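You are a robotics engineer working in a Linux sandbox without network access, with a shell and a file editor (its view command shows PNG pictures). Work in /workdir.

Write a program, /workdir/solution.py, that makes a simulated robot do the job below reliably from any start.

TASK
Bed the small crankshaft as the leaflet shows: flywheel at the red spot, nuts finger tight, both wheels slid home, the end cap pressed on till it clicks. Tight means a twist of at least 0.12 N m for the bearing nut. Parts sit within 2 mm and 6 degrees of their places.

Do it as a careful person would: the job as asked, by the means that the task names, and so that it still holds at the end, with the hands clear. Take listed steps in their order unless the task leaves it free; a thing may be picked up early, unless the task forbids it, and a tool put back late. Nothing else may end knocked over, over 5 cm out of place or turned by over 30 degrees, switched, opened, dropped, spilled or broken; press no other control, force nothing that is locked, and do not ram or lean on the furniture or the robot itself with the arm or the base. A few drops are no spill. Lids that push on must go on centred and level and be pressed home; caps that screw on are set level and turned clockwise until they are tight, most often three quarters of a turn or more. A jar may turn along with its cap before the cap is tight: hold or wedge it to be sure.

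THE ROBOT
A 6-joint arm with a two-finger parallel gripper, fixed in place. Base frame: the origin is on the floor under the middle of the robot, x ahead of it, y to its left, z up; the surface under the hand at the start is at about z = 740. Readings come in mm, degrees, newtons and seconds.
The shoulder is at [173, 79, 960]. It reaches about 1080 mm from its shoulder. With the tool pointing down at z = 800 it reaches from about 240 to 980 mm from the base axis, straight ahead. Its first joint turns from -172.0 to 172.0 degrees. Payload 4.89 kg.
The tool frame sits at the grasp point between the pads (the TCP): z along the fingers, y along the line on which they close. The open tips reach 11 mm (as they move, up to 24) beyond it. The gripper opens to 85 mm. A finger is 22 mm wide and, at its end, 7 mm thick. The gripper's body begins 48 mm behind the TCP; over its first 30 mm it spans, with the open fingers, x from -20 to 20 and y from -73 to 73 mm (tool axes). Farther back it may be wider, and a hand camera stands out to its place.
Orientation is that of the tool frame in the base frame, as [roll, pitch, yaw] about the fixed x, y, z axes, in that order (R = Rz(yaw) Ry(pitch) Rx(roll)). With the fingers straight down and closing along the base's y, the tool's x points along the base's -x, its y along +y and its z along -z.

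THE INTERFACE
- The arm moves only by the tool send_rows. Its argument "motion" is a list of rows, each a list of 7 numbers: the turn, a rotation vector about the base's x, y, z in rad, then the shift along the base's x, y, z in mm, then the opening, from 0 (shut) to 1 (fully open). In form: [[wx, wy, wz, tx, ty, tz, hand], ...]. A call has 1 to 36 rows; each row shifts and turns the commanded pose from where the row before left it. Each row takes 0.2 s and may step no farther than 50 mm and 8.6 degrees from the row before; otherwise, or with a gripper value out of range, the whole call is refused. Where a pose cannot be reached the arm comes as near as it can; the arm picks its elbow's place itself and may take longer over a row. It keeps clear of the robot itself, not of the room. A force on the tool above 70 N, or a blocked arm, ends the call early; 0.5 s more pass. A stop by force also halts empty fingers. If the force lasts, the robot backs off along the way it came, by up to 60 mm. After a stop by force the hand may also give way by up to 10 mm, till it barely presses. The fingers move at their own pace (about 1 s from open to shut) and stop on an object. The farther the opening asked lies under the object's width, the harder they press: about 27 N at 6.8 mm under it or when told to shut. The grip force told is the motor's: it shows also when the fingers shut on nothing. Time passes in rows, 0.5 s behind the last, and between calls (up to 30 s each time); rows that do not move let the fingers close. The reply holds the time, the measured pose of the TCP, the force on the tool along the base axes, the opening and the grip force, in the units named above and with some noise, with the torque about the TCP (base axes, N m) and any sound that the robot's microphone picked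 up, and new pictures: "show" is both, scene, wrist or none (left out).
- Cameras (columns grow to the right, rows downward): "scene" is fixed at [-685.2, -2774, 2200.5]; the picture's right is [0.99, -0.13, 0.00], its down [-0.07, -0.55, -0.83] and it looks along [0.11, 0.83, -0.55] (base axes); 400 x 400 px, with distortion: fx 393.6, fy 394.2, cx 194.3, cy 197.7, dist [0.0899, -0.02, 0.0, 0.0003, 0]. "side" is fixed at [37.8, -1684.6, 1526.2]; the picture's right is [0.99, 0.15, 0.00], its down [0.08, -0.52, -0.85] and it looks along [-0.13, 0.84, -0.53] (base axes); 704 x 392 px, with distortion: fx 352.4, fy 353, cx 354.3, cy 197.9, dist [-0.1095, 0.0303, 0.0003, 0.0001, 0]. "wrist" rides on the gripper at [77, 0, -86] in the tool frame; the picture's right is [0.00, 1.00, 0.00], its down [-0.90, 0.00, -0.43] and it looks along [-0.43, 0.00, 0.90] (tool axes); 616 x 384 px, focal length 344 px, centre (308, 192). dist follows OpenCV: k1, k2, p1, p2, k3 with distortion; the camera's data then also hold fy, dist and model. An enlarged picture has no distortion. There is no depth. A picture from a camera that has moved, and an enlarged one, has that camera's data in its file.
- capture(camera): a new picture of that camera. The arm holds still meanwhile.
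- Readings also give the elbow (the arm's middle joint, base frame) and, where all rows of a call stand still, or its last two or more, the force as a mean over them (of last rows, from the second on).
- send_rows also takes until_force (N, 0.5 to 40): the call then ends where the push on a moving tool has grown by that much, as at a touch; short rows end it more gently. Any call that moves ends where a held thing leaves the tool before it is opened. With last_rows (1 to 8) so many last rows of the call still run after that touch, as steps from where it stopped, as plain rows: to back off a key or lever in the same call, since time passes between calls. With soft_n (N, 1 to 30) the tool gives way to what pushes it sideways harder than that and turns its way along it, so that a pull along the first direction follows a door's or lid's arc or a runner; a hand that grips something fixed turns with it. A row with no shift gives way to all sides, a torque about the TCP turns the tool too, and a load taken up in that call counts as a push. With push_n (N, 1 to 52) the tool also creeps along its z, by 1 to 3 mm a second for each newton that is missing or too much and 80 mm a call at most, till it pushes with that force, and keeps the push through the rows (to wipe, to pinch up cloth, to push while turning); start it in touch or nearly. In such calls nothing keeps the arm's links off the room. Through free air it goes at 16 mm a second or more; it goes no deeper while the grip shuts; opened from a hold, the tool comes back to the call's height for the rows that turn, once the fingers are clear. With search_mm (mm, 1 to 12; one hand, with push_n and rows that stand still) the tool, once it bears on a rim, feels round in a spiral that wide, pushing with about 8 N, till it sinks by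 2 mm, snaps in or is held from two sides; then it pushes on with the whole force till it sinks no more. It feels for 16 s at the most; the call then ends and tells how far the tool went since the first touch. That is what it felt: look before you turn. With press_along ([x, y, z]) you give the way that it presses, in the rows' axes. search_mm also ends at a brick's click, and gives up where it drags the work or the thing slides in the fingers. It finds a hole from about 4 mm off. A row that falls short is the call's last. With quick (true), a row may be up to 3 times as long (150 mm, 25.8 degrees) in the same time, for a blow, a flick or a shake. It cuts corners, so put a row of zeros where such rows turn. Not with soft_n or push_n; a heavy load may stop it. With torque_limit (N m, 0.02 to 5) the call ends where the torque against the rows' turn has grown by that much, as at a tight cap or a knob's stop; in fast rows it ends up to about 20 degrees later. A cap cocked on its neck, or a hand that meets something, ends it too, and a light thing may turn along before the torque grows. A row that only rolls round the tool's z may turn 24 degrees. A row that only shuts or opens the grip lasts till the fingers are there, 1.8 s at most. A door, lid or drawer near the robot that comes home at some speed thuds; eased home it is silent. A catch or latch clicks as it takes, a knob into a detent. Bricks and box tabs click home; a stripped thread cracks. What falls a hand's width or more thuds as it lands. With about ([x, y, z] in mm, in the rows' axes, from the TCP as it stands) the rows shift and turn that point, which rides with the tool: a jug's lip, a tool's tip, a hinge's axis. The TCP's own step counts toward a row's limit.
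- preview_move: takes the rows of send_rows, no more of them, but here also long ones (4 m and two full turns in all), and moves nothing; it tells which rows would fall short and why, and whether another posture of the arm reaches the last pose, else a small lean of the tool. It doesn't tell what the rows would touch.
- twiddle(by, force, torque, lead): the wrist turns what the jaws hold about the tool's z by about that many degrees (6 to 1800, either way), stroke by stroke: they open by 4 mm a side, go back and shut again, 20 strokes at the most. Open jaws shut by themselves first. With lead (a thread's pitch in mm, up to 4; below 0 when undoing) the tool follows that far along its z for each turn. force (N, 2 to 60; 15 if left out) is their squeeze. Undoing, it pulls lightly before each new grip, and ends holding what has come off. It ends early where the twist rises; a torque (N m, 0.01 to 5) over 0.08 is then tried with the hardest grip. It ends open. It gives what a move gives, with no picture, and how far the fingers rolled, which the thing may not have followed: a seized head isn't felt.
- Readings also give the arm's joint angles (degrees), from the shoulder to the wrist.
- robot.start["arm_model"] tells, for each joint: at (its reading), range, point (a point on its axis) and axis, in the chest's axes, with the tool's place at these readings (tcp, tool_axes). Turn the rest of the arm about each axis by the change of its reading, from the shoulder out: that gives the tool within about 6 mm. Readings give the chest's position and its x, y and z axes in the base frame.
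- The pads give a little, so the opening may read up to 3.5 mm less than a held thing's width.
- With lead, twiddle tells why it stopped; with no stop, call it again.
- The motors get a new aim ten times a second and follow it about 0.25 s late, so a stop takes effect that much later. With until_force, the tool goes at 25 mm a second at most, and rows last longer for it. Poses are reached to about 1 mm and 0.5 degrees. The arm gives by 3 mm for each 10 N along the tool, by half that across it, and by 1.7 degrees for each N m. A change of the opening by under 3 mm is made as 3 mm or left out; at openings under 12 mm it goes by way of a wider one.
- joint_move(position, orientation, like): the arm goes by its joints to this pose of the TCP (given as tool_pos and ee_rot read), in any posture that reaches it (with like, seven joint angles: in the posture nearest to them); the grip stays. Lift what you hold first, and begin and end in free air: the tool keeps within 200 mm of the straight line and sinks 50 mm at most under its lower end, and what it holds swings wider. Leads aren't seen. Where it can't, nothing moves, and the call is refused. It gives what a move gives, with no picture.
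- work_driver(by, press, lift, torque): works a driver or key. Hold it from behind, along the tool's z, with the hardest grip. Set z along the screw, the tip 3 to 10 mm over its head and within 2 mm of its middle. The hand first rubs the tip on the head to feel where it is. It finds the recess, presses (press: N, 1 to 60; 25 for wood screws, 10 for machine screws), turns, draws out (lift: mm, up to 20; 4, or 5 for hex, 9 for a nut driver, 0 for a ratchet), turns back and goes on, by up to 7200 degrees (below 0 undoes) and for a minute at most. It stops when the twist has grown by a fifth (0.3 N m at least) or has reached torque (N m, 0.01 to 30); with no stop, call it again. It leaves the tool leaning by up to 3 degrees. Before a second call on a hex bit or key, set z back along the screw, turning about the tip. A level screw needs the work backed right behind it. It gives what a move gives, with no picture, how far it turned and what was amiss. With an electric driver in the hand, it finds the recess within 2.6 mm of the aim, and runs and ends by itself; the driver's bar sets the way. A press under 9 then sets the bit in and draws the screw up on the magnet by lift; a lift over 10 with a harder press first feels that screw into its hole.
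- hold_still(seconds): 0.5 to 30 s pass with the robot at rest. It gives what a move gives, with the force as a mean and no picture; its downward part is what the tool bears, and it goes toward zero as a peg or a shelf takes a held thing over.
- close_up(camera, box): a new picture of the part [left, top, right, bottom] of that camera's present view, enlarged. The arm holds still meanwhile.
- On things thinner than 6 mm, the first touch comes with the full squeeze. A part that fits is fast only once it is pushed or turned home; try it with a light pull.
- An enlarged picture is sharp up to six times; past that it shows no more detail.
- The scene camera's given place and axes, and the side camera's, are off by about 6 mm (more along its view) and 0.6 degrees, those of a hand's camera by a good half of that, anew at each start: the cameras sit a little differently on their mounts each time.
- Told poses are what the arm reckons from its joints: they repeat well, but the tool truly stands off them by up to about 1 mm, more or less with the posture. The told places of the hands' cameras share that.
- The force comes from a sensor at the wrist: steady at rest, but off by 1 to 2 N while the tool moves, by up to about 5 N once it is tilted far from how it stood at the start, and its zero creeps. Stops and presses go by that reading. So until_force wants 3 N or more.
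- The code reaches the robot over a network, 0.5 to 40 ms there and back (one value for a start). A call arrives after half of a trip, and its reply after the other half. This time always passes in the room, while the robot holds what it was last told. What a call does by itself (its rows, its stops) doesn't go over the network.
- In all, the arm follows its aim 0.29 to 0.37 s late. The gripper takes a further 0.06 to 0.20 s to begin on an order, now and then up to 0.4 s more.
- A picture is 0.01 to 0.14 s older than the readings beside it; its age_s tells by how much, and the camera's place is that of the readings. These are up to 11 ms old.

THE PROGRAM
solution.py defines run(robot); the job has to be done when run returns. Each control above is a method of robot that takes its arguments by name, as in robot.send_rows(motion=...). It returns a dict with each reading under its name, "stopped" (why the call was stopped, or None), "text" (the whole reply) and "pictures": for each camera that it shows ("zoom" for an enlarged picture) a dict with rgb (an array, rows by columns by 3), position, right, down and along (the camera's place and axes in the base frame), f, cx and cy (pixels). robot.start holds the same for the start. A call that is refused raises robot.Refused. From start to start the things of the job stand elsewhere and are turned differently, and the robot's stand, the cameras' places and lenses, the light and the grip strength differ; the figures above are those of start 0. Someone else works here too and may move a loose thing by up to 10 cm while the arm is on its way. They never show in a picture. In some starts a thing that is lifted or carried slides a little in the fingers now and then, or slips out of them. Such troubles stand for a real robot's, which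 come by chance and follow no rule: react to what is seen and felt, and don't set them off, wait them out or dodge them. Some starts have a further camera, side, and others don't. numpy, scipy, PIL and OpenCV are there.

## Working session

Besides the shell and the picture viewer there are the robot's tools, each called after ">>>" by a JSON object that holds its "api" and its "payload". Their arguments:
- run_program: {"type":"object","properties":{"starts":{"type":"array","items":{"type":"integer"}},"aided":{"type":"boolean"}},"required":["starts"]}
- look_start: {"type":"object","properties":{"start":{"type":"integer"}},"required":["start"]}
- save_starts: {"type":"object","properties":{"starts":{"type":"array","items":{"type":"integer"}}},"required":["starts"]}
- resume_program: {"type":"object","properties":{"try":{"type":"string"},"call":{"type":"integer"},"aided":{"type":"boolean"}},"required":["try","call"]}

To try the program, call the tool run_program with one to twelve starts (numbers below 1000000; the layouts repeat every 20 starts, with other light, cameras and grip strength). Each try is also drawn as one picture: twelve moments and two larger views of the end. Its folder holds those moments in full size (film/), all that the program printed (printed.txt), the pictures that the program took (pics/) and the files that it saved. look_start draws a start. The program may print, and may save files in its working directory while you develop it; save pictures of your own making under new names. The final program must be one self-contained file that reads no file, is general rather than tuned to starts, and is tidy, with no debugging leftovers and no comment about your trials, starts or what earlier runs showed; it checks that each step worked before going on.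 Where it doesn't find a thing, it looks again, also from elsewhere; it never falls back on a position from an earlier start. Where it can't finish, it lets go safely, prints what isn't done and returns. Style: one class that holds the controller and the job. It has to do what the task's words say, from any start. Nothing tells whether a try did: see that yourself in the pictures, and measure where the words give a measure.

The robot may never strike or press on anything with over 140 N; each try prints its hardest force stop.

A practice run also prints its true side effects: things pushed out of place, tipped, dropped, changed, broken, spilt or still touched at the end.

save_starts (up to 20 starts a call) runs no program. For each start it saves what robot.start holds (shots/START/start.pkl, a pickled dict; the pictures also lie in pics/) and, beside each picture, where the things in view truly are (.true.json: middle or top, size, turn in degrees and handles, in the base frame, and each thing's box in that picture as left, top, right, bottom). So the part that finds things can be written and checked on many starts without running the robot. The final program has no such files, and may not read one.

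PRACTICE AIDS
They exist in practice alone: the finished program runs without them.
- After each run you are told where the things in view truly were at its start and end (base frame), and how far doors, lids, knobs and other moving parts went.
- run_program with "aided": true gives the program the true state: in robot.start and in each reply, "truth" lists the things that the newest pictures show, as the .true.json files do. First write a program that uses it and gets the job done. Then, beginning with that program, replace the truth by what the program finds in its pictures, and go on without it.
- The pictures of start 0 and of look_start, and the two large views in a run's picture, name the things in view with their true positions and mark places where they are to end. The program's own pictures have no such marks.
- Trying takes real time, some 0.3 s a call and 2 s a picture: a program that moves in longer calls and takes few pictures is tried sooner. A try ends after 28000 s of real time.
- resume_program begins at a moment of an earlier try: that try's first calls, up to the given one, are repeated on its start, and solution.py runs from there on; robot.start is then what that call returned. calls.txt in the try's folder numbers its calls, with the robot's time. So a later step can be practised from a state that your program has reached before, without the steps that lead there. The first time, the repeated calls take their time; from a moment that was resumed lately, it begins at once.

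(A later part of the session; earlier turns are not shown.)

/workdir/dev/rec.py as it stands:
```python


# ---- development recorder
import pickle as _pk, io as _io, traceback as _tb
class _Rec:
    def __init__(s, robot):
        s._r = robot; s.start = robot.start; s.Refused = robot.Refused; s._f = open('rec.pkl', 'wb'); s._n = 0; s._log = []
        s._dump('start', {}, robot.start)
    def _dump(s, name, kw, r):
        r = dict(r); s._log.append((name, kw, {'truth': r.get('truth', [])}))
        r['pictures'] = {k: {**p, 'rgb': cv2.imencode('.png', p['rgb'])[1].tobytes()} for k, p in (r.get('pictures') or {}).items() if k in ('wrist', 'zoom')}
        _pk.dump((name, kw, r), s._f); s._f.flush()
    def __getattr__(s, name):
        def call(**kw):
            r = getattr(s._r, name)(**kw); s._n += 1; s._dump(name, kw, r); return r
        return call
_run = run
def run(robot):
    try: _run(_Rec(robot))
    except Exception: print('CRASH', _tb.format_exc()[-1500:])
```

>>> {"api": "run_program", "payload": {"starts": [8,9,10,11,12,13,14,15,16,17,18,19]}}

```text
start 8: the program ran to its end; ended at 3272 s after 1062 calls; force stops 0; side effects: none; picture: runs/025_start8/film.png
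truly, at the start (base frame, mm): 
truly, at the end (base frame, mm): small crankshaft middle [608.0, -144.0, 805.0], turned 180.0 degrees; half bearing middle [610.0, -89.0, 824.0], turned 90.0 degrees; half bearing middle [610.0, -89.0, 806.0], turned -90.0 degrees; bearing keep middle [610.0, -190.0, 838.0], turned 0.0 degrees; wick oiler middle [610.0, -190.0, 848.0], turned -12.0 degrees; half bearing middle [610.0, -190.0, 806.0], turned -90.0 degrees; half bearing middle [610.0, -190.0, 824.0], turned -90.0 degrees; bearing keep middle [610.0, -90.0, 838.0], turned 0.0 degrees; wick oiler middle [610.0, -90.0, 848.0], turned -139.0 degrees; flywheel middle [610.0, -220.0, 814.0], turned -179.0 degrees; road pinion middle [610.0, -61.0, 814.0], turned -180.0 degrees; bearing nut middle [637.0, -90.0, 848.0], turned 54.0 degrees; bearing nut middle [736.0, -61.0, 749.0], turned 107.0 degrees; bearing nut middle [583.0, -190.0, 848.0], turned -65.0 degrees; bearing nut middle [637.0, -190.0, 848.0], turned 106.0 degrees; end cap middle [610.0, -243.0, 814.0], turned 174.0 degrees
FAIL 673 no nut could be found and picked up
The crankshaft is bedded, with all parts on.
drops 11 moved 3 plans 53 offerF 5 slideF 0

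start 9: the program ran to its end; ended at 2873 s after 1144 calls; force stops 0; side effects: none; picture: runs/025_start9/film.png
truly, at the start (base frame, mm): small crankshaft middle [592.0, -511.0, 774.0], turned 135.0 degrees; half bearing middle [888.0, -317.0, 749.0], turned 86.0 degrees; half bearing middle [734.0, -367.0, 749.0], turned -119.0 degrees; bearing keep middle [833.0, -81.0, 745.0], turned -129.0 degrees; wick oiler middle [496.0, -242.0, 754.0], turned -169.0 degrees; half bearing middle [801.0, -228.0, 749.0], turned 179.0 degrees; half bearing middle [563.0, -255.0, 749.0], turned -135.0 degrees; bearing keep middle [857.0, -150.0, 745.0], turned 62.0 degrees; flywheel middle [354.0, -587.0, 801.0], turned 45.0 degrees; road pinion middle [830.0, -287.0, 784.0], turned -135.0 degrees; bearing nut middle [606.0, -579.0, 745.0], turned -46.0 degrees; bearing nut middle [433.0, -653.0, 745.0], turned 8.0 degrees; end cap middle [454.0, -670.0, 784.0], turned 45.0 degrees; double gear middle [124.0, -781.0, 755.0], turned -135.0 degrees; double gear middle [202.0, -859.0, 755.0], turned -135.0 degrees
truly, at the end (base frame, mm): small crankshaft middle [506.0, -427.0, 805.0], turned 130.0 degrees; half bearing middle [473.0, -460.0, 806.0], turned 45.0 degrees; half bearing middle [545.0, -389.0, 824.0], turned -135.0 degrees; bearing keep middle [474.0, -460.0, 838.0], turned 135.0 degrees; wick oiler middle [568.0, -364.0, 759.0], turned 175.0 degrees; half bearing middle [545.0, -389.0, 806.0], turned -135.0 degrees; half bearing middle [473.0, -460.0, 824.0], turned -135.0 degrees; bearing keep middle [545.0, -389.0, 838.0], turned -45.0 degrees; flywheel middle [452.0, -481.0, 814.0], turned 102.0 degrees; road pinion middle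 [565.0, -368.0, 814.0], turned 134.0 degrees; bearing nut middle [618.0, -466.0, 789.0], turned 28.0 degrees; bearing nut middle [455.0, -441.0, 848.0], turned 7.0 degrees; bearing nut middle [564.0, -408.0, 848.0], turned -53.0 degrees; bearing nut middle [433.0, -653.0, 745.0], turned 8.0 degrees; leaflet middle [749.0, -664.0, 873.0], turned -135.0 degrees
FAIL 460 no nut could be found and picked up
FAIL 548 no nut could be found and picked up
FAIL 957 no oiler could be found and picked up
The crankshaft is bedded, with all parts on.
drops 7 moved 12 plans 47 offerF 6 slideF 0

start 10: the program ran to its end; ended at 1821 s after 658 calls; force stops 0; side effects: none; picture: runs/025_start10/film.png
truly, at the start (base frame, mm): 
truly, at the end (base frame, mm): small crankshaft middle [497.0, 364.0, 805.0], turned -135.0 degrees; half bearing middle [531.0, 332.0, 806.0], turned 135.0 degrees; half bearing middle [531.0, 332.0, 824.0], turned -45.0 degrees; bearing keep middle [531.0, 333.0, 838.0], turned -135.0 degrees; wick oiler middle [530.0, 333.0, 848.0], turned -52.0 degrees; half bearing middle [459.0, 403.0, 806.0], turned 135.0 degrees; half bearing middle [460.0, 404.0, 824.0], turned -45.0 degrees; bearing keep middle [460.0, 403.0, 838.0], turned 45.0 degrees; wick oiler middle [460.0, 403.0, 848.0], turned 106.0 degrees; flywheel middle [552.0, 311.0, 814.0], turned -167.0 degrees; road pinion middle [439.0, 424.0, 814.0], turned -135.0 degrees; bearing nut middle [511.0, 313.0, 848.0], turned 41.0 degrees; bearing nut middle [479.0, 422.0, 848.0], turned -19.0 degrees; bearing nut middle [441.0, 384.0, 848.0], turned 132.0 degrees; bearing nut middle [549.0, 351.0, 848.0], turned 153.0 degrees; end cap middle [568.0, 294.0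, 814.0], turned -137.0 degrees
The crankshaft is bedded, with all parts on.
drops 4 moved 1 plans 23 offerF 4 slideF 1

start 11: the program ran to its end; ended at 430 s after 229 calls; force stops 0; side effects: none; picture: runs/025_start11/film.png
truly, at the start (base frame, mm): small crankshaft middle [730.0, 7.0, 774.0], turned 180.0 degrees; half bearing middle [800.0, 234.0, 749.0], turned -171.0 degrees; half bearing middle [637.0, 171.0, 749.0], turned -65.0 degrees; bearing keep middle [703.0, 357.0, 745.0], turned 177.0 degrees; wick oiler middle [696.0, 249.0, 754.0], turned -87.0 degrees; half bearing middle [581.0, 263.0, 749.0], turned 127.0 degrees; half bearing middle [522.0, 209.0, 749.0], turned -90.0 degrees; bearing keep middle [458.0, 385.0, 745.0], turned -174.0 degrees; wick oiler middle [676.0, 216.0, 754.0], turned -8.0 degrees; flywheel middle [615.0, -214.0, 801.0], turned 90.0 degrees; road pinion middle [740.0, 335.0, 784.0], turned -90.0 degrees; bearing nut middle [714.0, 186.0, 745.0], turned -45.0 degrees; bearing nut middle [815.0, 139.0, 745.0], turned -112.0 degrees; bearing nut middle [736.0, -154.0, 745.0], turned -137.0 degrees; end cap middle [745.0, -202.0, 784.0], turned 90.0 degrees
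truly, at the end (base frame, mm): small crankshaft middle [696.0, 3.0, 755.0], turned -8.0 degrees; half bearing middle [610.0, 60.0, 806.0], turned 90.0 degrees; half bearing middle [637.0, 171.0, 749.0], turned -65.0 degrees; bearing keep middle [703.0, 357.0, 745.0], turned 177.0 degrees; wick oiler middle [696.0, 249.0, 754.0], turned -87.0 degrees; half bearing middle [610.0, -40.0, 806.0], turned 90.0 degrees; half bearing middle [522.0, 209.0, 749.0], turned -90.0 degrees; bearing keep middle [458.0, 385.0, 745.0], turned -174.0 degrees; wick oiler middle [676.0, 216.0, 754.0], turned -8.0 degrees; flywheel middle [615.0, -214.0, 801.0], turned 90.0 degrees; road pinion middle [740.0, 335.0, 784.0], turned -90.0 degrees; bearing nut middle [714.0, 186.0, 745.0], turned -45.0 degrees; bearing nut middle [815.0, 139.0, 745.0], turned -112.0 degrees; end cap middle [745.0, -202.0, 784.0], turned 90.0 degrees; leaflet middle [949.0, 10.0, 873.0], turned -90.0 degrees
FAIL 228 no crankshaft could be found and picked up
Stopped: no crankshaft could be found and picked up. Not fitted: 1 x crankshaft, 2 x half bearing, 2 x keep, 4 x nut, 2 x oiler, 1 x flywheel, 1 x end cap, 1 x pinion
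drops 2 moved 2 plans 7 offerF 2 slideF 0

start 12: the program ran to its end; ended at 2497 s after 910 calls; force stops 0; side effects: crank flywheel on the floor; picture: runs/025_start12/film.png
truly, at the start (base frame, mm): 
truly, at the end (base frame, mm): small crankshaft middle [435.0, -498.0, 805.0], turned 135.0 degrees; half bearing middle [403.0, -531.0, 806.0], turned 45.0 degrees; half bearing middle [403.0, -531.0, 824.0], turned -135.0 degrees; bearing keep middle [403.0, -530.0, 838.0], turned -45.0 degrees; wick oiler middle [403.0, -530.0, 848.0], turned -176.0 degrees; half bearing middle [474.0, -460.0, 806.0], turned 45.0 degrees; half bearing middle [474.0, -460.0, 824.0], turned -135.0 degrees; bearing keep middle [473.0, -460.0, 838.0], turned -45.0 degrees; wick oiler middle [473.0, -460.0, 848.0], turned 120.0 degrees; flywheel middle [-1292.0, 933.0, 50.0], turned -47.0 degrees; road pinion middle [495.0, -439.0, 814.0], turned -45.0 degrees; bearing nut middle [574.0, -493.0, 749.0], turned 170.0 degrees; bearing nut middle [384.0, -511.0, 848.0], turned -171.0 degrees; bearing nut middle [493.0, -479.0, 848.0], turned -171.0 degrees; bearing nut middle [422.0, -549.0, 848.0], turned 122.0 degrees; end cap middle [365.0, -569.0, 815.0], turned -45.0 degrees
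FAIL 460 no nut could be found and picked up
FAIL 745 no flywheel could be found and picked up
The crankshaft is bedded, with all parts on.
drops 8 moved 2 plans 31 offerF 7 slideF 0

start 13: the program ran to its end; ended at 1683 s after 649 calls; force stops 0; side effects: none; picture: runs/025_start13/film.png
truly, at the start (base frame, mm): small crankshaft middle [730.0, -293.0, 774.0], turned 180.0 degrees; half bearing middle [495.0, -370.0, 749.0], turned -89.0 degrees; half bearing middle [575.0, -79.0, 749.0], turned -123.0 degrees; bearing keep middle [430.0, -274.0, 745.0], turned 152.0 degrees; half bearing middle [670.0, -107.0, 749.0], turned 109.0 degrees; half bearing middle [734.0, -48.0, 749.0], turned -61.0 degrees; bearing keep middle [756.0, 104.0, 745.0], turned 0.0 degrees; flywheel middle [615.0, -514.0, 801.0], turned 90.0 degrees; road pinion middle [740.0, 35.0, 784.0], turned -90.0 degrees; bearing nut middle [777.0, -459.0, 745.0], turned -135.0 degrees
truly, at the end (base frame, mm): small crankshaft middle [608.0, -294.0, 805.0], turned 180.0 degrees; half bearing middle [610.0, -240.0, 806.0], turned -90.0 degrees; half bearing middle [610.0, -340.0, 824.0], turned -90.0 degrees; bearing keep middle [610.0, -340.0, 838.0], turned 180.0 degrees; wick oiler middle [610.0, -339.0, 848.0], turned 170.0 degrees; half bearing middle [610.0, -340.0, 806.0], turned 90.0 degrees; half bearing middle [610.0, -240.0, 824.0], turned -90.0 degrees; bearing keep middle [610.0, -240.0, 838.0], turned 0.0 degrees; wick oiler middle [609.0, -240.0, 848.0], turned -160.0 degrees; flywheel middle [610.0, -370.0, 814.0], turned 75.0 degrees; road pinion middle [610.0, -211.0, 814.0], turned 180.0 degrees; bearing nut middle [637.0, -240.0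, 848.0], turned -123.0 degrees; bearing nut middle [637.0, -340.0, 848.0], turned -72.0 degrees; bearing nut middle [583.0, -240.0, 848.0], turned -12.0 degrees; leaflet middle [958.0, -222.0, 873.0], turned -90.0 degrees
The crankshaft is bedded, with all parts on.
drops 3 moved 0 plans 37 offerF 3 slideF 0

start 14: the program ran to its end; ended at 2271 s after 814 calls; force stops 0; side effects: none; picture: runs/025_start14/film.png
truly, at the start (base frame, mm): 
truly, at the end (base frame, mm): small crankshaft middle [611.0, -244.0, 805.0], turned 0.0 degrees; half bearing middle [610.0, -189.0, 806.0], turned -90.0 degrees; half bearing middle [610.0, -189.0, 824.0], turned -90.0 degrees; bearing keep middle [610.0, -290.0, 838.0], turned 180.0 degrees; wick oiler middle [609.0, -290.0, 848.0], turned 125.0 degrees; half bearing middle [610.0, -290.0, 806.0], turned 90.0 degrees; half bearing middle [610.0, -290.0, 824.0], turned -90.0 degrees; bearing keep middle [610.0, -190.0, 838.0], turned 180.0 degrees; wick oiler middle [610.0, -190.0, 848.0], turned -41.0 degrees; flywheel middle [610.0, -320.0, 814.0], turned 173.0 degrees; road pinion middle [610.0, -160.0, 814.0], turned -179.0 degrees; bearing nut middle [583.0, -290.0, 848.0], turned 174.0 degrees; bearing nut middle [583.0, -190.0, 848.0], turned 46.0 degrees; bearing nut middle [637.0, -290.0, 848.0], turned -74.0 degrees; bearing nut middle [637.0, -190.0, 848.0], turned 115.0 degrees; end cap middle [610.0, -343.0, 815.0], turned -180.0 degrees
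The crankshaft is bedded, with all parts on.
drops 8 moved 0 plans 33 offerF 5 slideF 0

start 15: the program ran to its end; ended at 1797 s after 620 calls; force stops 0; side effects: none; picture: runs/025_start15/film.png
truly, at the start (base frame, mm): 
truly, at the end (base frame, mm): small crankshaft middle [612.0, -194.0, 805.0], turned 0.0 degrees; half bearing middle [610.0, -140.0, 806.0], turned -90.0 degrees; half bearing middle [610.0, -240.0, 824.0], turned -90.0 degrees; bearing keep middle [610.0, -240.0, 838.0], turned 180.0 degrees; wick oiler middle [610.0, -140.0, 848.0], turned 4.0 degrees; half bearing middle [610.0, -240.0, 806.0], turned -90.0 degrees; half bearing middle [610.0, -140.0, 824.0], turned -90.0 degrees; bearing keep middle [610.0, -140.0, 838.0], turned 0.0 degrees; flywheel middle [610.0, -271.0, 814.0], turned -3.0 degrees; road pinion middle [610.0, -111.0, 814.0], turned -180.0 degrees; bearing nut middle [583.0, -240.0, 848.0], turned 117.0 degrees; bearing nut middle [637.0, -140.0, 848.0], turned -124.0 degrees; bearing nut middle [637.0, -240.0, 848.0], turned -133.0 degrees; bearing nut middle [583.0, -140.0, 848.0], turned -131.0 degrees; end cap middle [610.0, -294.0, 814.0], turned 0.0 degrees; leaflet middle [957.0, -253.0, 873.0], turned -91.0 degrees
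The crankshaft is bedded, with all parts on.
drops 5 moved 0 plans 23 offerF 3 slideF 0

start 16: the program ran to its end; ended at 2489 s after 778 calls; force stops 0; side effects: none; picture: runs/025_start16/film.png
truly, at the start (base frame, mm): small crankshaft middle [730.0, 7.0, 774.0], turned -180.0 degrees; half bearing middle [684.0, -43.0, 749.0], turned 177.0 degrees; half bearing middle [655.0, 182.0, 749.0], turned -115.0 degrees; bearing keep middle [804.0, 364.0, 745.0], turned 79.0 degrees; wick oiler middle [752.0, 279.0, 754.0], turned 125.0 degrees; half bearing middle [612.0, 416.0, 749.0], turned 65.0 degrees; half bearing middle [714.0, 229.0, 749.0], turned -113.0 degrees; bearing keep middle [705.0, 358.0, 745.0], turned 84.0 degrees; wick oiler middle [533.0, 265.0, 754.0], turned -112.0 degrees; flywheel middle [615.0, -214.0, 801.0], turned 90.0 degrees; road pinion middle [740.0, 335.0, 784.0], turned -90.0 degrees; bearing nut middle [802.0, 114.0, 745.0], turned 10.0 degrees; bearing nut middle [793.0, 16.0, 745.0], turned -99.0 degrees; bearing nut middle [796.0, -46.0, 745.0], turned -87.0 degrees; end cap middle [745.0, -202.0, 784.0], turned 90.0 degrees
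truly, at the end (base frame, mm): small crankshaft middle [612.0, 8.0, 805.0], turned 0.0 degrees; half bearing middle [610.0, 61.0, 806.0], turned -90.0 degrees; half bearing middle [610.0, -40.0, 824.0], turned -90.0 degrees; bearing keep middle [610.0, -39.0, 838.0], turned 0.0 degrees; wick oiler middle [610.0, 60.0, 848.0], turned 64.0 degrees; half bearing middle [610.0, -40.0, 806.0], turned 90.0 degrees; half bearing middle [610.0, 61.0, 824.0], turned -90.0 degrees; bearing keep middle [610.0, 60.0, 838.0], turned 0.0 degrees; wick oiler middle [610.0, -39.0, 848.0], turned -141.0 degrees; flywheel middle [610.0, -68.0, 814.0], turned 179.0 degrees; bearing nut middle [637.0, -40.0, 848.0], turned -14.0 degrees; bearing nut middle [583.0, -40.0, 848.0], turned -126.0 degrees; bearing nut middle [637.0, 60.0, 848.0], turned -126.0 degrees; bearing nut middle [583.0, 60.0, 848.0], turned 45.0 degrees; end cap middle [610.0, -91.0, 814.0], turned -180.0 degrees; leaflet middle [950.0, -11.0, 873.0], turned -88.0 degrees
FAIL 777 no pinion could be found and picked up
The crankshaft is bedded, with all parts on.
drops 5 moved 0 plans 25 offerF 3 slideF 0

start 17: the program ran to its end; ended at 420 s after 226 calls; force stops 0; side effects: none; picture: runs/025_start17/film.png
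truly, at the start (base frame, mm): small crankshaft middle [680.0, -93.0, 774.0], turned -180.0 degrees; half bearing middle [424.0, -119.0, 749.0], turned 13.0 degrees; half bearing middle [484.0, 112.0, 749.0], turned -96.0 degrees; bearing keep middle [587.0, 313.0, 745.0], turned 5.0 degrees; wick oiler middle [396.0, 128.0, 754.0], turned 18.0 degrees; half bearing middle [796.0, 200.0, 749.0], turned -98.0 degrees; half bearing middle [503.0, 165.0, 749.0], turned -86.0 degrees; bearing keep middle [736.0, 103.0, 745.0], turned -68.0 degrees; wick oiler middle [746.0, 177.0, 754.0], turned -52.0 degrees; flywheel middle [565.0, -314.0, 801.0], turned 90.0 degrees; road pinion middle [690.0, 235.0, 784.0], turned -90.0 degrees; bearing nut middle [737.0, 25.0, 745.0], turned -122.0 degrees; bearing nut middle [741.0, -79.0, 745.0], turned -39.0 degrees; bearing nut middle [662.0, -217.0, 745.0], turned -176.0 degrees; end cap middle [695.0, -302.0, 784.0], turned 90.0 degrees
truly, at the end (base frame, mm): small crankshaft middle [639.0, -93.0, 754.0], turned 178.0 degrees; half bearing middle [560.0, -140.0, 806.0], turned 90.0 degrees; half bearing middle [484.0, 112.0, 749.0], turned -96.0 degrees; bearing keep middle [587.0, 313.0, 745.0], turned 5.0 degrees; wick oiler middle [396.0, 128.0, 754.0], turned 18.0 degrees; half bearing middle [560.0, -40.0, 806.0], turned -90.0 degrees; half bearing middle [503.0, 165.0, 749.0], turned -86.0 degrees; bearing keep middle [736.0, 103.0, 745.0], turned -68.0 degrees; wick oiler middle [746.0, 177.0, 754.0], turned -52.0 degrees; flywheel middle [565.0, -314.0, 801.0], turned 90.0 degrees; road pinion middle [690.0, 235.0, 784.0], turned -90.0 degrees; bearing nut middle [737.0, 25.0, 745.0], turned -122.0 degrees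; bearing nut middle [741.0, -79.0, 745.0], turned -39.0 degrees; end cap middle [695.0, -302.0, 784.0], turned 90.0 degrees; leaflet middle [891.0, -93.0, 873.0], turned -90.0 degrees
FAIL 225 no crankshaft could be found and picked up
Stopped: no crankshaft could be found and picked up. Not fitted: 1 x crankshaft, 2 x half bearing, 2 x keep, 4 x nut, 2 x oiler, 1 x flywheel, 1 x end cap, 1 x pinion
drops 2 moved 2 plans 7 offerF 1 slideF 0

start 18: the program ran to its end; ended at 411 s after 217 calls; force stops 0; side effects: none; picture: runs/025_start18/film.png
truly, at the start (base frame, mm): 
truly, at the end (base frame, mm): 
FAIL 216 no half bearing could be found and picked up
Stopped: no half bearing could be found and picked up. Not fitted: 3 x half bearing, 1 x crankshaft, 2 x keep, 4 x nut, 2 x oiler, 1 x flywheel, 1 x end cap, 1 x pinion
drops 2 moved 0 plans 22 offerF 1 slideF 0

start 19: the program ran to its end; ended at 2660 s after 996 calls; force stops 0; side effects: none; picture: runs/025_start19/film.png
truly, at the start (base frame, mm): 
truly, at the end (base frame, mm): small crankshaft middle [662.0, -94.0, 805.0], turned 0.0 degrees; half bearing middle [660.0, -140.0, 806.0], turned -90.0 degrees; half bearing middle [660.0, -140.0, 824.0], turned -90.0 degrees; bearing keep middle [660.0, -140.0, 838.0], turned -180.0 degrees; wick oiler middle [660.0, -140.0, 848.0], turned -2.0 degrees; half bearing middle [660.0, -39.0, 806.0], turned -90.0 degrees; half bearing middle [660.0, -39.0, 824.0], turned -90.0 degrees; bearing keep middle [660.0, -40.0, 838.0], turned -180.0 degrees; wick oiler middle [659.0, -40.0, 848.0], turned -143.0 degrees; flywheel middle [660.0, -170.0, 814.0], turned 179.0 degrees; road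 pinion middle [660.0, -11.0, 814.0], turned -180.0 degrees; bearing nut middle [687.0, -140.0, 848.0], turned -133.0 degrees; bearing nut middle [687.0, -40.0, 848.0], turned -5.0 degrees; bearing nut middle [827.0, -205.0, 749.0], turned -120.0 degrees; end cap middle [707.0, -182.0, 762.0], turned -132.0 degrees; leaflet middle [997.0, -98.0, 873.0], turned -92.0 degrees
FAIL 563 no nut could be found and picked up
FAIL 974 no end cap could be found and picked up
The crankshaft is bedded, with all parts on.
drops 6 moved 5 plans 32 offerF 4 slideF 2
```

```bash
cd /workdir; f(){ echo "=== $1"; awk -v a=$2 -v b=$3 '{n=substr($1,2)+0} n>=a&&n<=b' runs/025_start$1/log.txt | grep -v "base_in_view\|find_again\|search_table\|map_parts \[\]\|search_space \[\]" | cut -c1-190; }; f 8 560 673 | tail -22; f 12 380 460 | tail -16; f 11 110 228 | tail -14; f 17 110 225 | tail -12; f 16 700 777 | tail -10
```

```text
[637] take None   [-90.0, 23.5, 87.8]
[637] == plan nut ([-16.4, 12.2, 40.9, 169.1, -36.2, -79.4], 'cost 22.6', 'in_hand', [4.0, 0.0, 27.5, 0.0, 83.3, -90.0], 16) ASIDE
[641] take None   [-90.1, 23.5, 87.7]
[641] == plan nut ([-16.4, 12.2, 40.9, 169.1, -36.2, -79.4], 'cost 23.5', 'in_hand', [-4.0, -0.0, 27.5, -180.0, 83.3, -90.0], 16) ASIDE
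[645] take None   [-89.9, 23.6, 87.4]
[645] == plan nut ([-16.4, 12.2, 40.9, 169.1, -36.2, -79.4], 'cost 24.1', 'in_hand', [4.0, 0.0, 27.5, 0.0, 83.3, -90.0], 16) ASIDE
[649] take None   [-90.0, 23.7, 87.7]
[649] == plan nut ([-16.4, 12.2, 40.9, 169.1, -36.2, -79.4], 'cost 25.0', 'in_hand', [-4.0, -0.0, 27.5, -180.0, 83.3, -90.0], 16) ASIDE
[653] take None   [-90.0, 23.3, 87.7]
[653] == plan nut ([-16.4, 12.2, 40.9, 169.1, -36.2, -79.4], 'cost 25.6', 'in_hand', [4.0, 0.0, 27.5, 0.0, 83.3, -90.0], 16) ASIDE
[657] take None   [-89.4, 23.2, 87.3]
[657] == plan nut ([-16.4, 12.2, 40.9, 169.1, -36.2, -79.4], 'cost 26.5', 'in_hand', [-4.0, -0.0, 27.5, -180.0, 83.3, -90.0], 16) ASIDE
[661] take None   [-89.4, 23.3, 87.4]
[661] == plan nut ([-16.4, 12.2, 40.9, 169.1, -36.2, -79.4], 'cost 27.1', 'in_hand', [4.0, 0.0, 27.5, 0.0, 83.3, -90.0], 16) ASIDE
[665] take None   [-89.5, 23.4, 87.6]
[665] == plan nut ([-16.4, 12.2, 40.9, 169.1, -36.2, -79.4], 'cost 28.0', 'in_hand', [-4.0, -0.0, 27.5, -180.0, 83.3, -90.0], 16) ASIDE
[669] take None   [-89.4, 23.5, 87.8]
[669] == plan nut ([-16.4, 12.2, 40.9, 169.1, -36.2, -79.4], 'cost 28.6', 'in_hand', [4.0, 0.0, 27.5, 0.0, 83.3, -90.0], 16) ASIDE
[673] take None   [-89.4, 23.8, 87.6]
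[673] FAIL no nut could be found and picked up
[673] set_down None   [-89.4, 23.8, 87.6]
[673] == plan oiler ([165.1, 158.8, 13.7, -0.0, -0.0, -0.0], 'cost 0.0', 'in_hand', [0.0, 0.0, 23.1, 165.0, 0.0, 180.0], 27) 
[402] inspect short 0.1 [27.0, -50.0, 108.6, 44.6, -0.6, -0.3]
[402] tighten 0.0   [-7.8, -67.9, 209.5]
[402] == plan nut None 
[402] !! lose nut [-10.  -9.  40.] not held
[423] novelties [([-66.0, 24.0, 119.0], 64), ([-23.0, 1.0, 53.0], 1523), ([73.0, 72.0, 122.0], 23), ([96.0, 97.0, 15.0], 87), ([103.0, 3.0, 40.0], 370)]
[432] search_space [('nut', [-13.3, -1.5, 40.3, 28.5, -15.5, 165.0])]
[432] map_parts [('unkn', [95.4, 96.7, 0.0, 44.9, -0.0, -0.0])]
[432] == plan nut None 
[432] !! lose nut [-13.  -1.  40.] not held
[451] novelties [([-66.0, 23.0, 118.0], 61), ([-22.0, -0.0, 52.0], 1503), ([73.0, 72.0, 120.0], 28), ([96.0, 97.0, 15.0], 88), ([103.0, 5.0, 42.0], 447)]
[460] search_space [('nut', [-16.4, -14.5, 66.4, -144.1, -34.9, 80.0])]
[460] map_parts [('unkn', [95.5, 97.1, 0.0, 44.9, -0.0, -0.0])]
[460] == plan nut None 
[460] FAIL no nut could be found and picked up
[460] set_down None   [-60.5, -67.8, 165.5]
[460] == plan oiler ([-89.5, 31.6, 13.8, 44.9, -0.0, -0.0], 'cost 0.0', 'in_hand', [0.0, 0.0, 23.1, 120.0, 0.0, 180.0], 27) 
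[144] offer False
[162] novelties [([74.0, -6.0, 50.0], 5640)]
[170] search_space [('cran', [76.6, -2.6, 13.6, -9.3, -88.2, 0.8])]
[170] == plan crankshaft None 
[170] !! lose crankshaft [77. -3. 14.] not held
[188] novelties [([74.0, -6.0, 49.0], 5588)]
[200] search_space [('cran', [76.8, -2.6, 13.6, -8.3, -65.0, -0.2])]
[200] == plan crankshaft None 
[200] !! lose crankshaft [77. -3. 14.] not held
[218] novelties [([74.0, -6.0, 50.0], 5619)]
[228] search_space [('cran', [76.6, -2.7, 13.6, -8.5, -32.5, 0.0])]
[228] == plan crankshaft None 
[228] FAIL no crankshaft could be found and picked up
[228] set_down None  thud [33.8, -77.9, 184.6]
[170] search_space [('cran', [88.0, -0.3, 14.1, -2.3, 54.4, -0.0])]
[170] == plan crankshaft None 
[170] !! lose crankshaft [88. -0. 14.] not held
[191] novelties [([80.0, -5.0, 55.0], 6383)]
[197] search_space [('cran', [88.1, -0.3, 14.1, -2.3, 52.1, -0.0])]
[197] == plan crankshaft None 
[197] !! lose crankshaft [88. -0. 14.] not held
[217] novelties [([80.0, -6.0, 54.0], 6226)]
[225] search_space [('cran', [88.0, -0.3, 14.1, -2.3, 52.1, -0.0])]
[225] == plan crankshaft None 
[225] FAIL no crankshaft could be found and picked up
[225] set_down None  thud [41.5, -74.1, 185.2]
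=== 16
[708] == plan pinion None 
[727] novelties [([-44.0, -62.0, 30.0], 32), ([-23.0, 0.0, 52.0], 1540), ([83.0, 33.0, 112.0], 20), ([88.0, 1.0, 81.0], 11), ([104.0, 3.0, 28.0], 234), ([123.0, 384.0, 42.0], 1294)]
[764] map_parts [('unkn', [130.0, 393.8, -0.0, -0.1, -0.0, -0.0])]
[777] == plan pinion None 
[777] FAIL no pinion could be found and picked up
[777] set_down None  snap [30.3, 93.2, 175.5]
[777] set_down None  snap [30.3, 93.2, 175.5]
```

```bash
cd /workdir && f(){ echo "=== $1"; awk -v a=$2 -v b=$3 '{n=substr($1,2)+0} n>=a&&n<=b' runs/025_start$1/log.txt | grep -v "base_in_view\|find_again\|search_table\|map_parts \[\]\|search_space \[\]" | cut -c1-170; }; f 18 60 216 | head -40;  f 19 440 563 | tail -22
```

```text
=== 18
[65] map_parts [('half', [124.2, 256.5, 8.7, 138.0, 0.0, -0.0]), ('half', [125.6, 183.4, 8.5, -29.5, -0.0, -180.0]), ('nut', [213.8, 166.4, 5.7, 31.4, -0.0, -0.0]), ('oil
[65] == plan half bearing ([69.8, 361.2, 8.6, 69.2, 0.0, -0.0], 'cost 0.9', 'in_hand', [0.0, -0.0, 25.4, 180.0, -0.0, 180.0], 40) 
[68] still_there True [-0.1, 0.0, 0.2, -0.2, -0.0, -0.0]
[73] take None   [69.3, 361.1, 89.1]
[77] see_held [-0.1  0.1 -0.3] [-0.  -0.6  0. ] w 28.1
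[78] offer [0.0, -50.2, 91.4, 180.0, -0.6, -180.0]
[82] slide_on True off [ 0.3  0.5 -0.2] F [0. 0. 0.] calls 4 stopped in row 20: the force on the tool changed b
[87] inspect short -0.4 [0.0, -50.0, 65.6, -0.1, 0.0, -1.0]
[87] == plan half bearing ([124.2, 256.5, 8.7, 138.0, 0.0, -0.0], 'cost 4.2', 'in_hand', [3.7, 0.0, 27.0, 0.0, -22.5, 180.0], 40) 
[92] still_there True [-0.1, 0.2, -0.0, -0.2, 0.0, 0.0]
[96] take None   [133.9, 246.8, 87.3]
[99] !! lose half bearing [ 45. 101. 188.] DROP
[100] offer False
[108] map_parts [('half', [76.6, 238.5, 8.6, -152.3, 0.0, -180.0])]
[108] == plan half bearing ([-1.8, 184.4, 8.5, -8.1, -0.0, 180.0], 'cost 3.0', 'in_hand', [-3.5, 0.0, 21.0, 180.0, 45.0, 0.0], 40) ASIDE
[113] still_there True [0.2, 0.3, 0.1, -0.0, -0.0, -0.0]
[117] !! lose half bearing [ 10. 183.  53.] DROP
[117] take None stopped in row 5: the held thing left th thud, thud [10.0, 183.0, 80.8]
[138] novelties [([4.0, 181.0, 18.0], 574)]
[145] search_space [('half', [4.4, 180.1, 8.3, -39.3, 0.7, -179.6])]
[145] == plan half bearing ([125.6, 183.4, 8.5, -29.5, -0.0, -180.0], 'cost 3.1', 'in_hand', [3.6, 0.0, 21.0, 180.0, -45.0, 0.0], 40) ASIDE
[148] still_there True [1.4, -0.0, -0.5, -0.6, 0.0, 0.0]
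[153] take None  thud, thud [115.2, 188.4, 81.1]
[155] see_held [-0.1  0.  -0.7] [ 0.  -0.2  0. ] w 28.1
[160] put_aside None  thud, thud [-116.1, 423.4, 59.9]
[160] == plan half bearing ([-164.0, 424.0, 16.5, 0.0, 90.0, 179.9], 'cost 3.6', 'in_hand', [0.0, 0.0, 25.4, 0.0, -45.0, 180.0], 40) ASIDE
[165] still_there True [-0.3, 0.6, 0.4, 0.0, -0.0, 3.8]
[165] take None  thud, thud [-221.3, 423.0, 73.4]
[165] == plan half bearing ([-164.4, 423.4, 16.8, 0.0, 90.0, -176.3], 'cost 3.6', 'in_hand', [-0.0, 0.0, 25.4, 0.0, -45.0, 180.0], 40) ASIDE
[168] still_there True [-0.0, -0.9, 1.0, -0.0, -0.0, -4.7]
[168] take None  thud, thud [-221.6, 426.8, 73.2]
[168] == plan half bearing ([-165.3, 424.3, 16.8, 0.0, 90.0, 179.1], 'cost 3.6', 'in_hand', [-0.0, 0.0, 25.4, 0.0, -45.0, 180.0], 40) ASIDE
[171] still_there True [-0.2, 0.7, -0.1, 0.0, -0.0, 3.7]
[171] take None  thud, thud [-222.5, 422.8, 73.7]
[171] == plan half bearing ([-165.2, 423.7, 17.0, 0.0, 90.0, -177.2], 'cost 3.6', 'in_hand', [0.0, -0.0, 25.4, 0.0, -45.0, 180.0], 40) ASIDE
[174] still_there True [-0.0, -0.8, 0.1, -0.0, -0.0, -4.0]
[174] take None  thud, thud [-222.3, 426.4, 73.6]
[174] == plan half bearing ([-165.3, 424.4, 17.0, 0.0, 90.0, 178.8], 'cost 3.6', 'in_hand', [0.0, 0.0, 25.4, 0.0, -45.0, 180.0], 40) ASIDE
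[177] still_there True [0.1, 0.6, -0.1, 0.0, -0.0, 4.0]
[449] == plan nut None 
[449] !! lose nut [-17. -13.  67.] not held
[469] novelties [([-23.0, 1.0, 54.0], 1454), ([102.0, 6.0, 41.0], 581), ([167.0, -116.0, 14.0], 93)]
[480] search_space [('nut', [-14.8, -2.8, 57.5, 126.2, 43.9, -13.4])]
[480] map_parts [('unkn', [168.0, -115.6, 0.0, 0.1, -0.0, -0.0])]
[480] == plan nut None 
[480] !! lose nut [-15.  -3.  57.] not held
[500] novelties [([-24.0, 1.0, 53.0], 1469), ([103.0, 3.0, 40.0], 478), ([166.0, -116.0, 15.0], 97)]
[521] search_space [('nut', [105.4, 4.3, -3.5, 141.6, -22.3, 15.9])]
[524] map_parts [('unkn', [166.4, -115.4, 0.0, 0.1, -0.0, -0.0])]
[530] search_space [('nut', [-30.3, 47.8, 103.5, 168.6, 3.7, -23.1])]
[530] == plan nut ([-30.3, 47.8, 103.5, 168.6, 3.7, -23.1], 'cost 7.9', 'in_hand', [7.9, -0.0, 25.1, -90.0, 0.0, 164.4], 29) ASIDE
[534] still_there False [0.0, 0.0, 0.0, 0.0, 0.0, 0.0]
[534] !! lose nut [-30.  48. 103.] not held
[534] take None   [-38.8, 30.7, 181.4]
[553] novelties [([-23.0, 3.0, 52.0], 1318), ([102.0, 3.0, 40.0], 557), ([167.0, -116.0, 14.0], 95)]
[563] search_space [('nut', [-16.6, -18.8, 67.4, 172.2, 23.0, 136.0])]
[563] map_parts [('unkn', [168.0, -115.6, 0.0, 0.1, -0.0, -0.0])]
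[563] == plan nut None 
[563] FAIL no nut could be found and picked up
[563] set_down None   [-61.3, -68.2, 164.9]
[563] == plan oiler ([75.3, 130.2, 13.7, 0.1, -0.0, -0.0], 'cost 0.0', 'in_hand', [-0.0, -0.0, 23.1, 165.0, 0.0, 180.0], 27) 
```

```bash
cd /workdir; ls; wc -l src/*; cat dev/build.sh; ls dev; ls -d */ | head -50
```

```text
dev
pics
runs
shots
solution.py
src
start0
  809 src/a_geom.py
  232 src/b_arm.py
   99 src/c_map.py
  155 src/d_parts.py
  184 src/e_plan.py
  331 src/f_work.py
 1810 total
#!/bin/bash
cd /workdir; cat src/[a-z]_*.py > dev/core.py; cat dev/core.py $1 dev/rec.py > solution.py; python -c "import ast;ast.parse(open('solution.py').read())"
a.png
a0.png
a1.png
all0.png
all1.png
b.png
blobs.pk
build.sh
c.png
cal.pkl
calls.py
cases.py
core.py
d.png
e1.py
ed.py
fit.py
held.py
keep_solution.py
lib.py
mont.py
nuts.pk
o0.txt
o1.txt
off.py
p1.pkl
pics.py
rec.py
res0.pk
res1.pk
rp.py
t1.py
t10.py
t11.py
t12.py
t13.py
t14.py
t15.py
t16.py
t17.py
t18.py
t19.py
t2.py
t20.py
t21.py
t22.py
t23.py
t24.py
t25.py
t26.py
t27.py
t28.py
t29.py
t3.py
t4.py
t5.py
t6.py
t7.py
t8.py
t9.py
x1.py
x2.py
x3.py
x36.py
x4.py
x5.py
x6.py
dev/
pics/
runs/
shots/
src/
start0/
```

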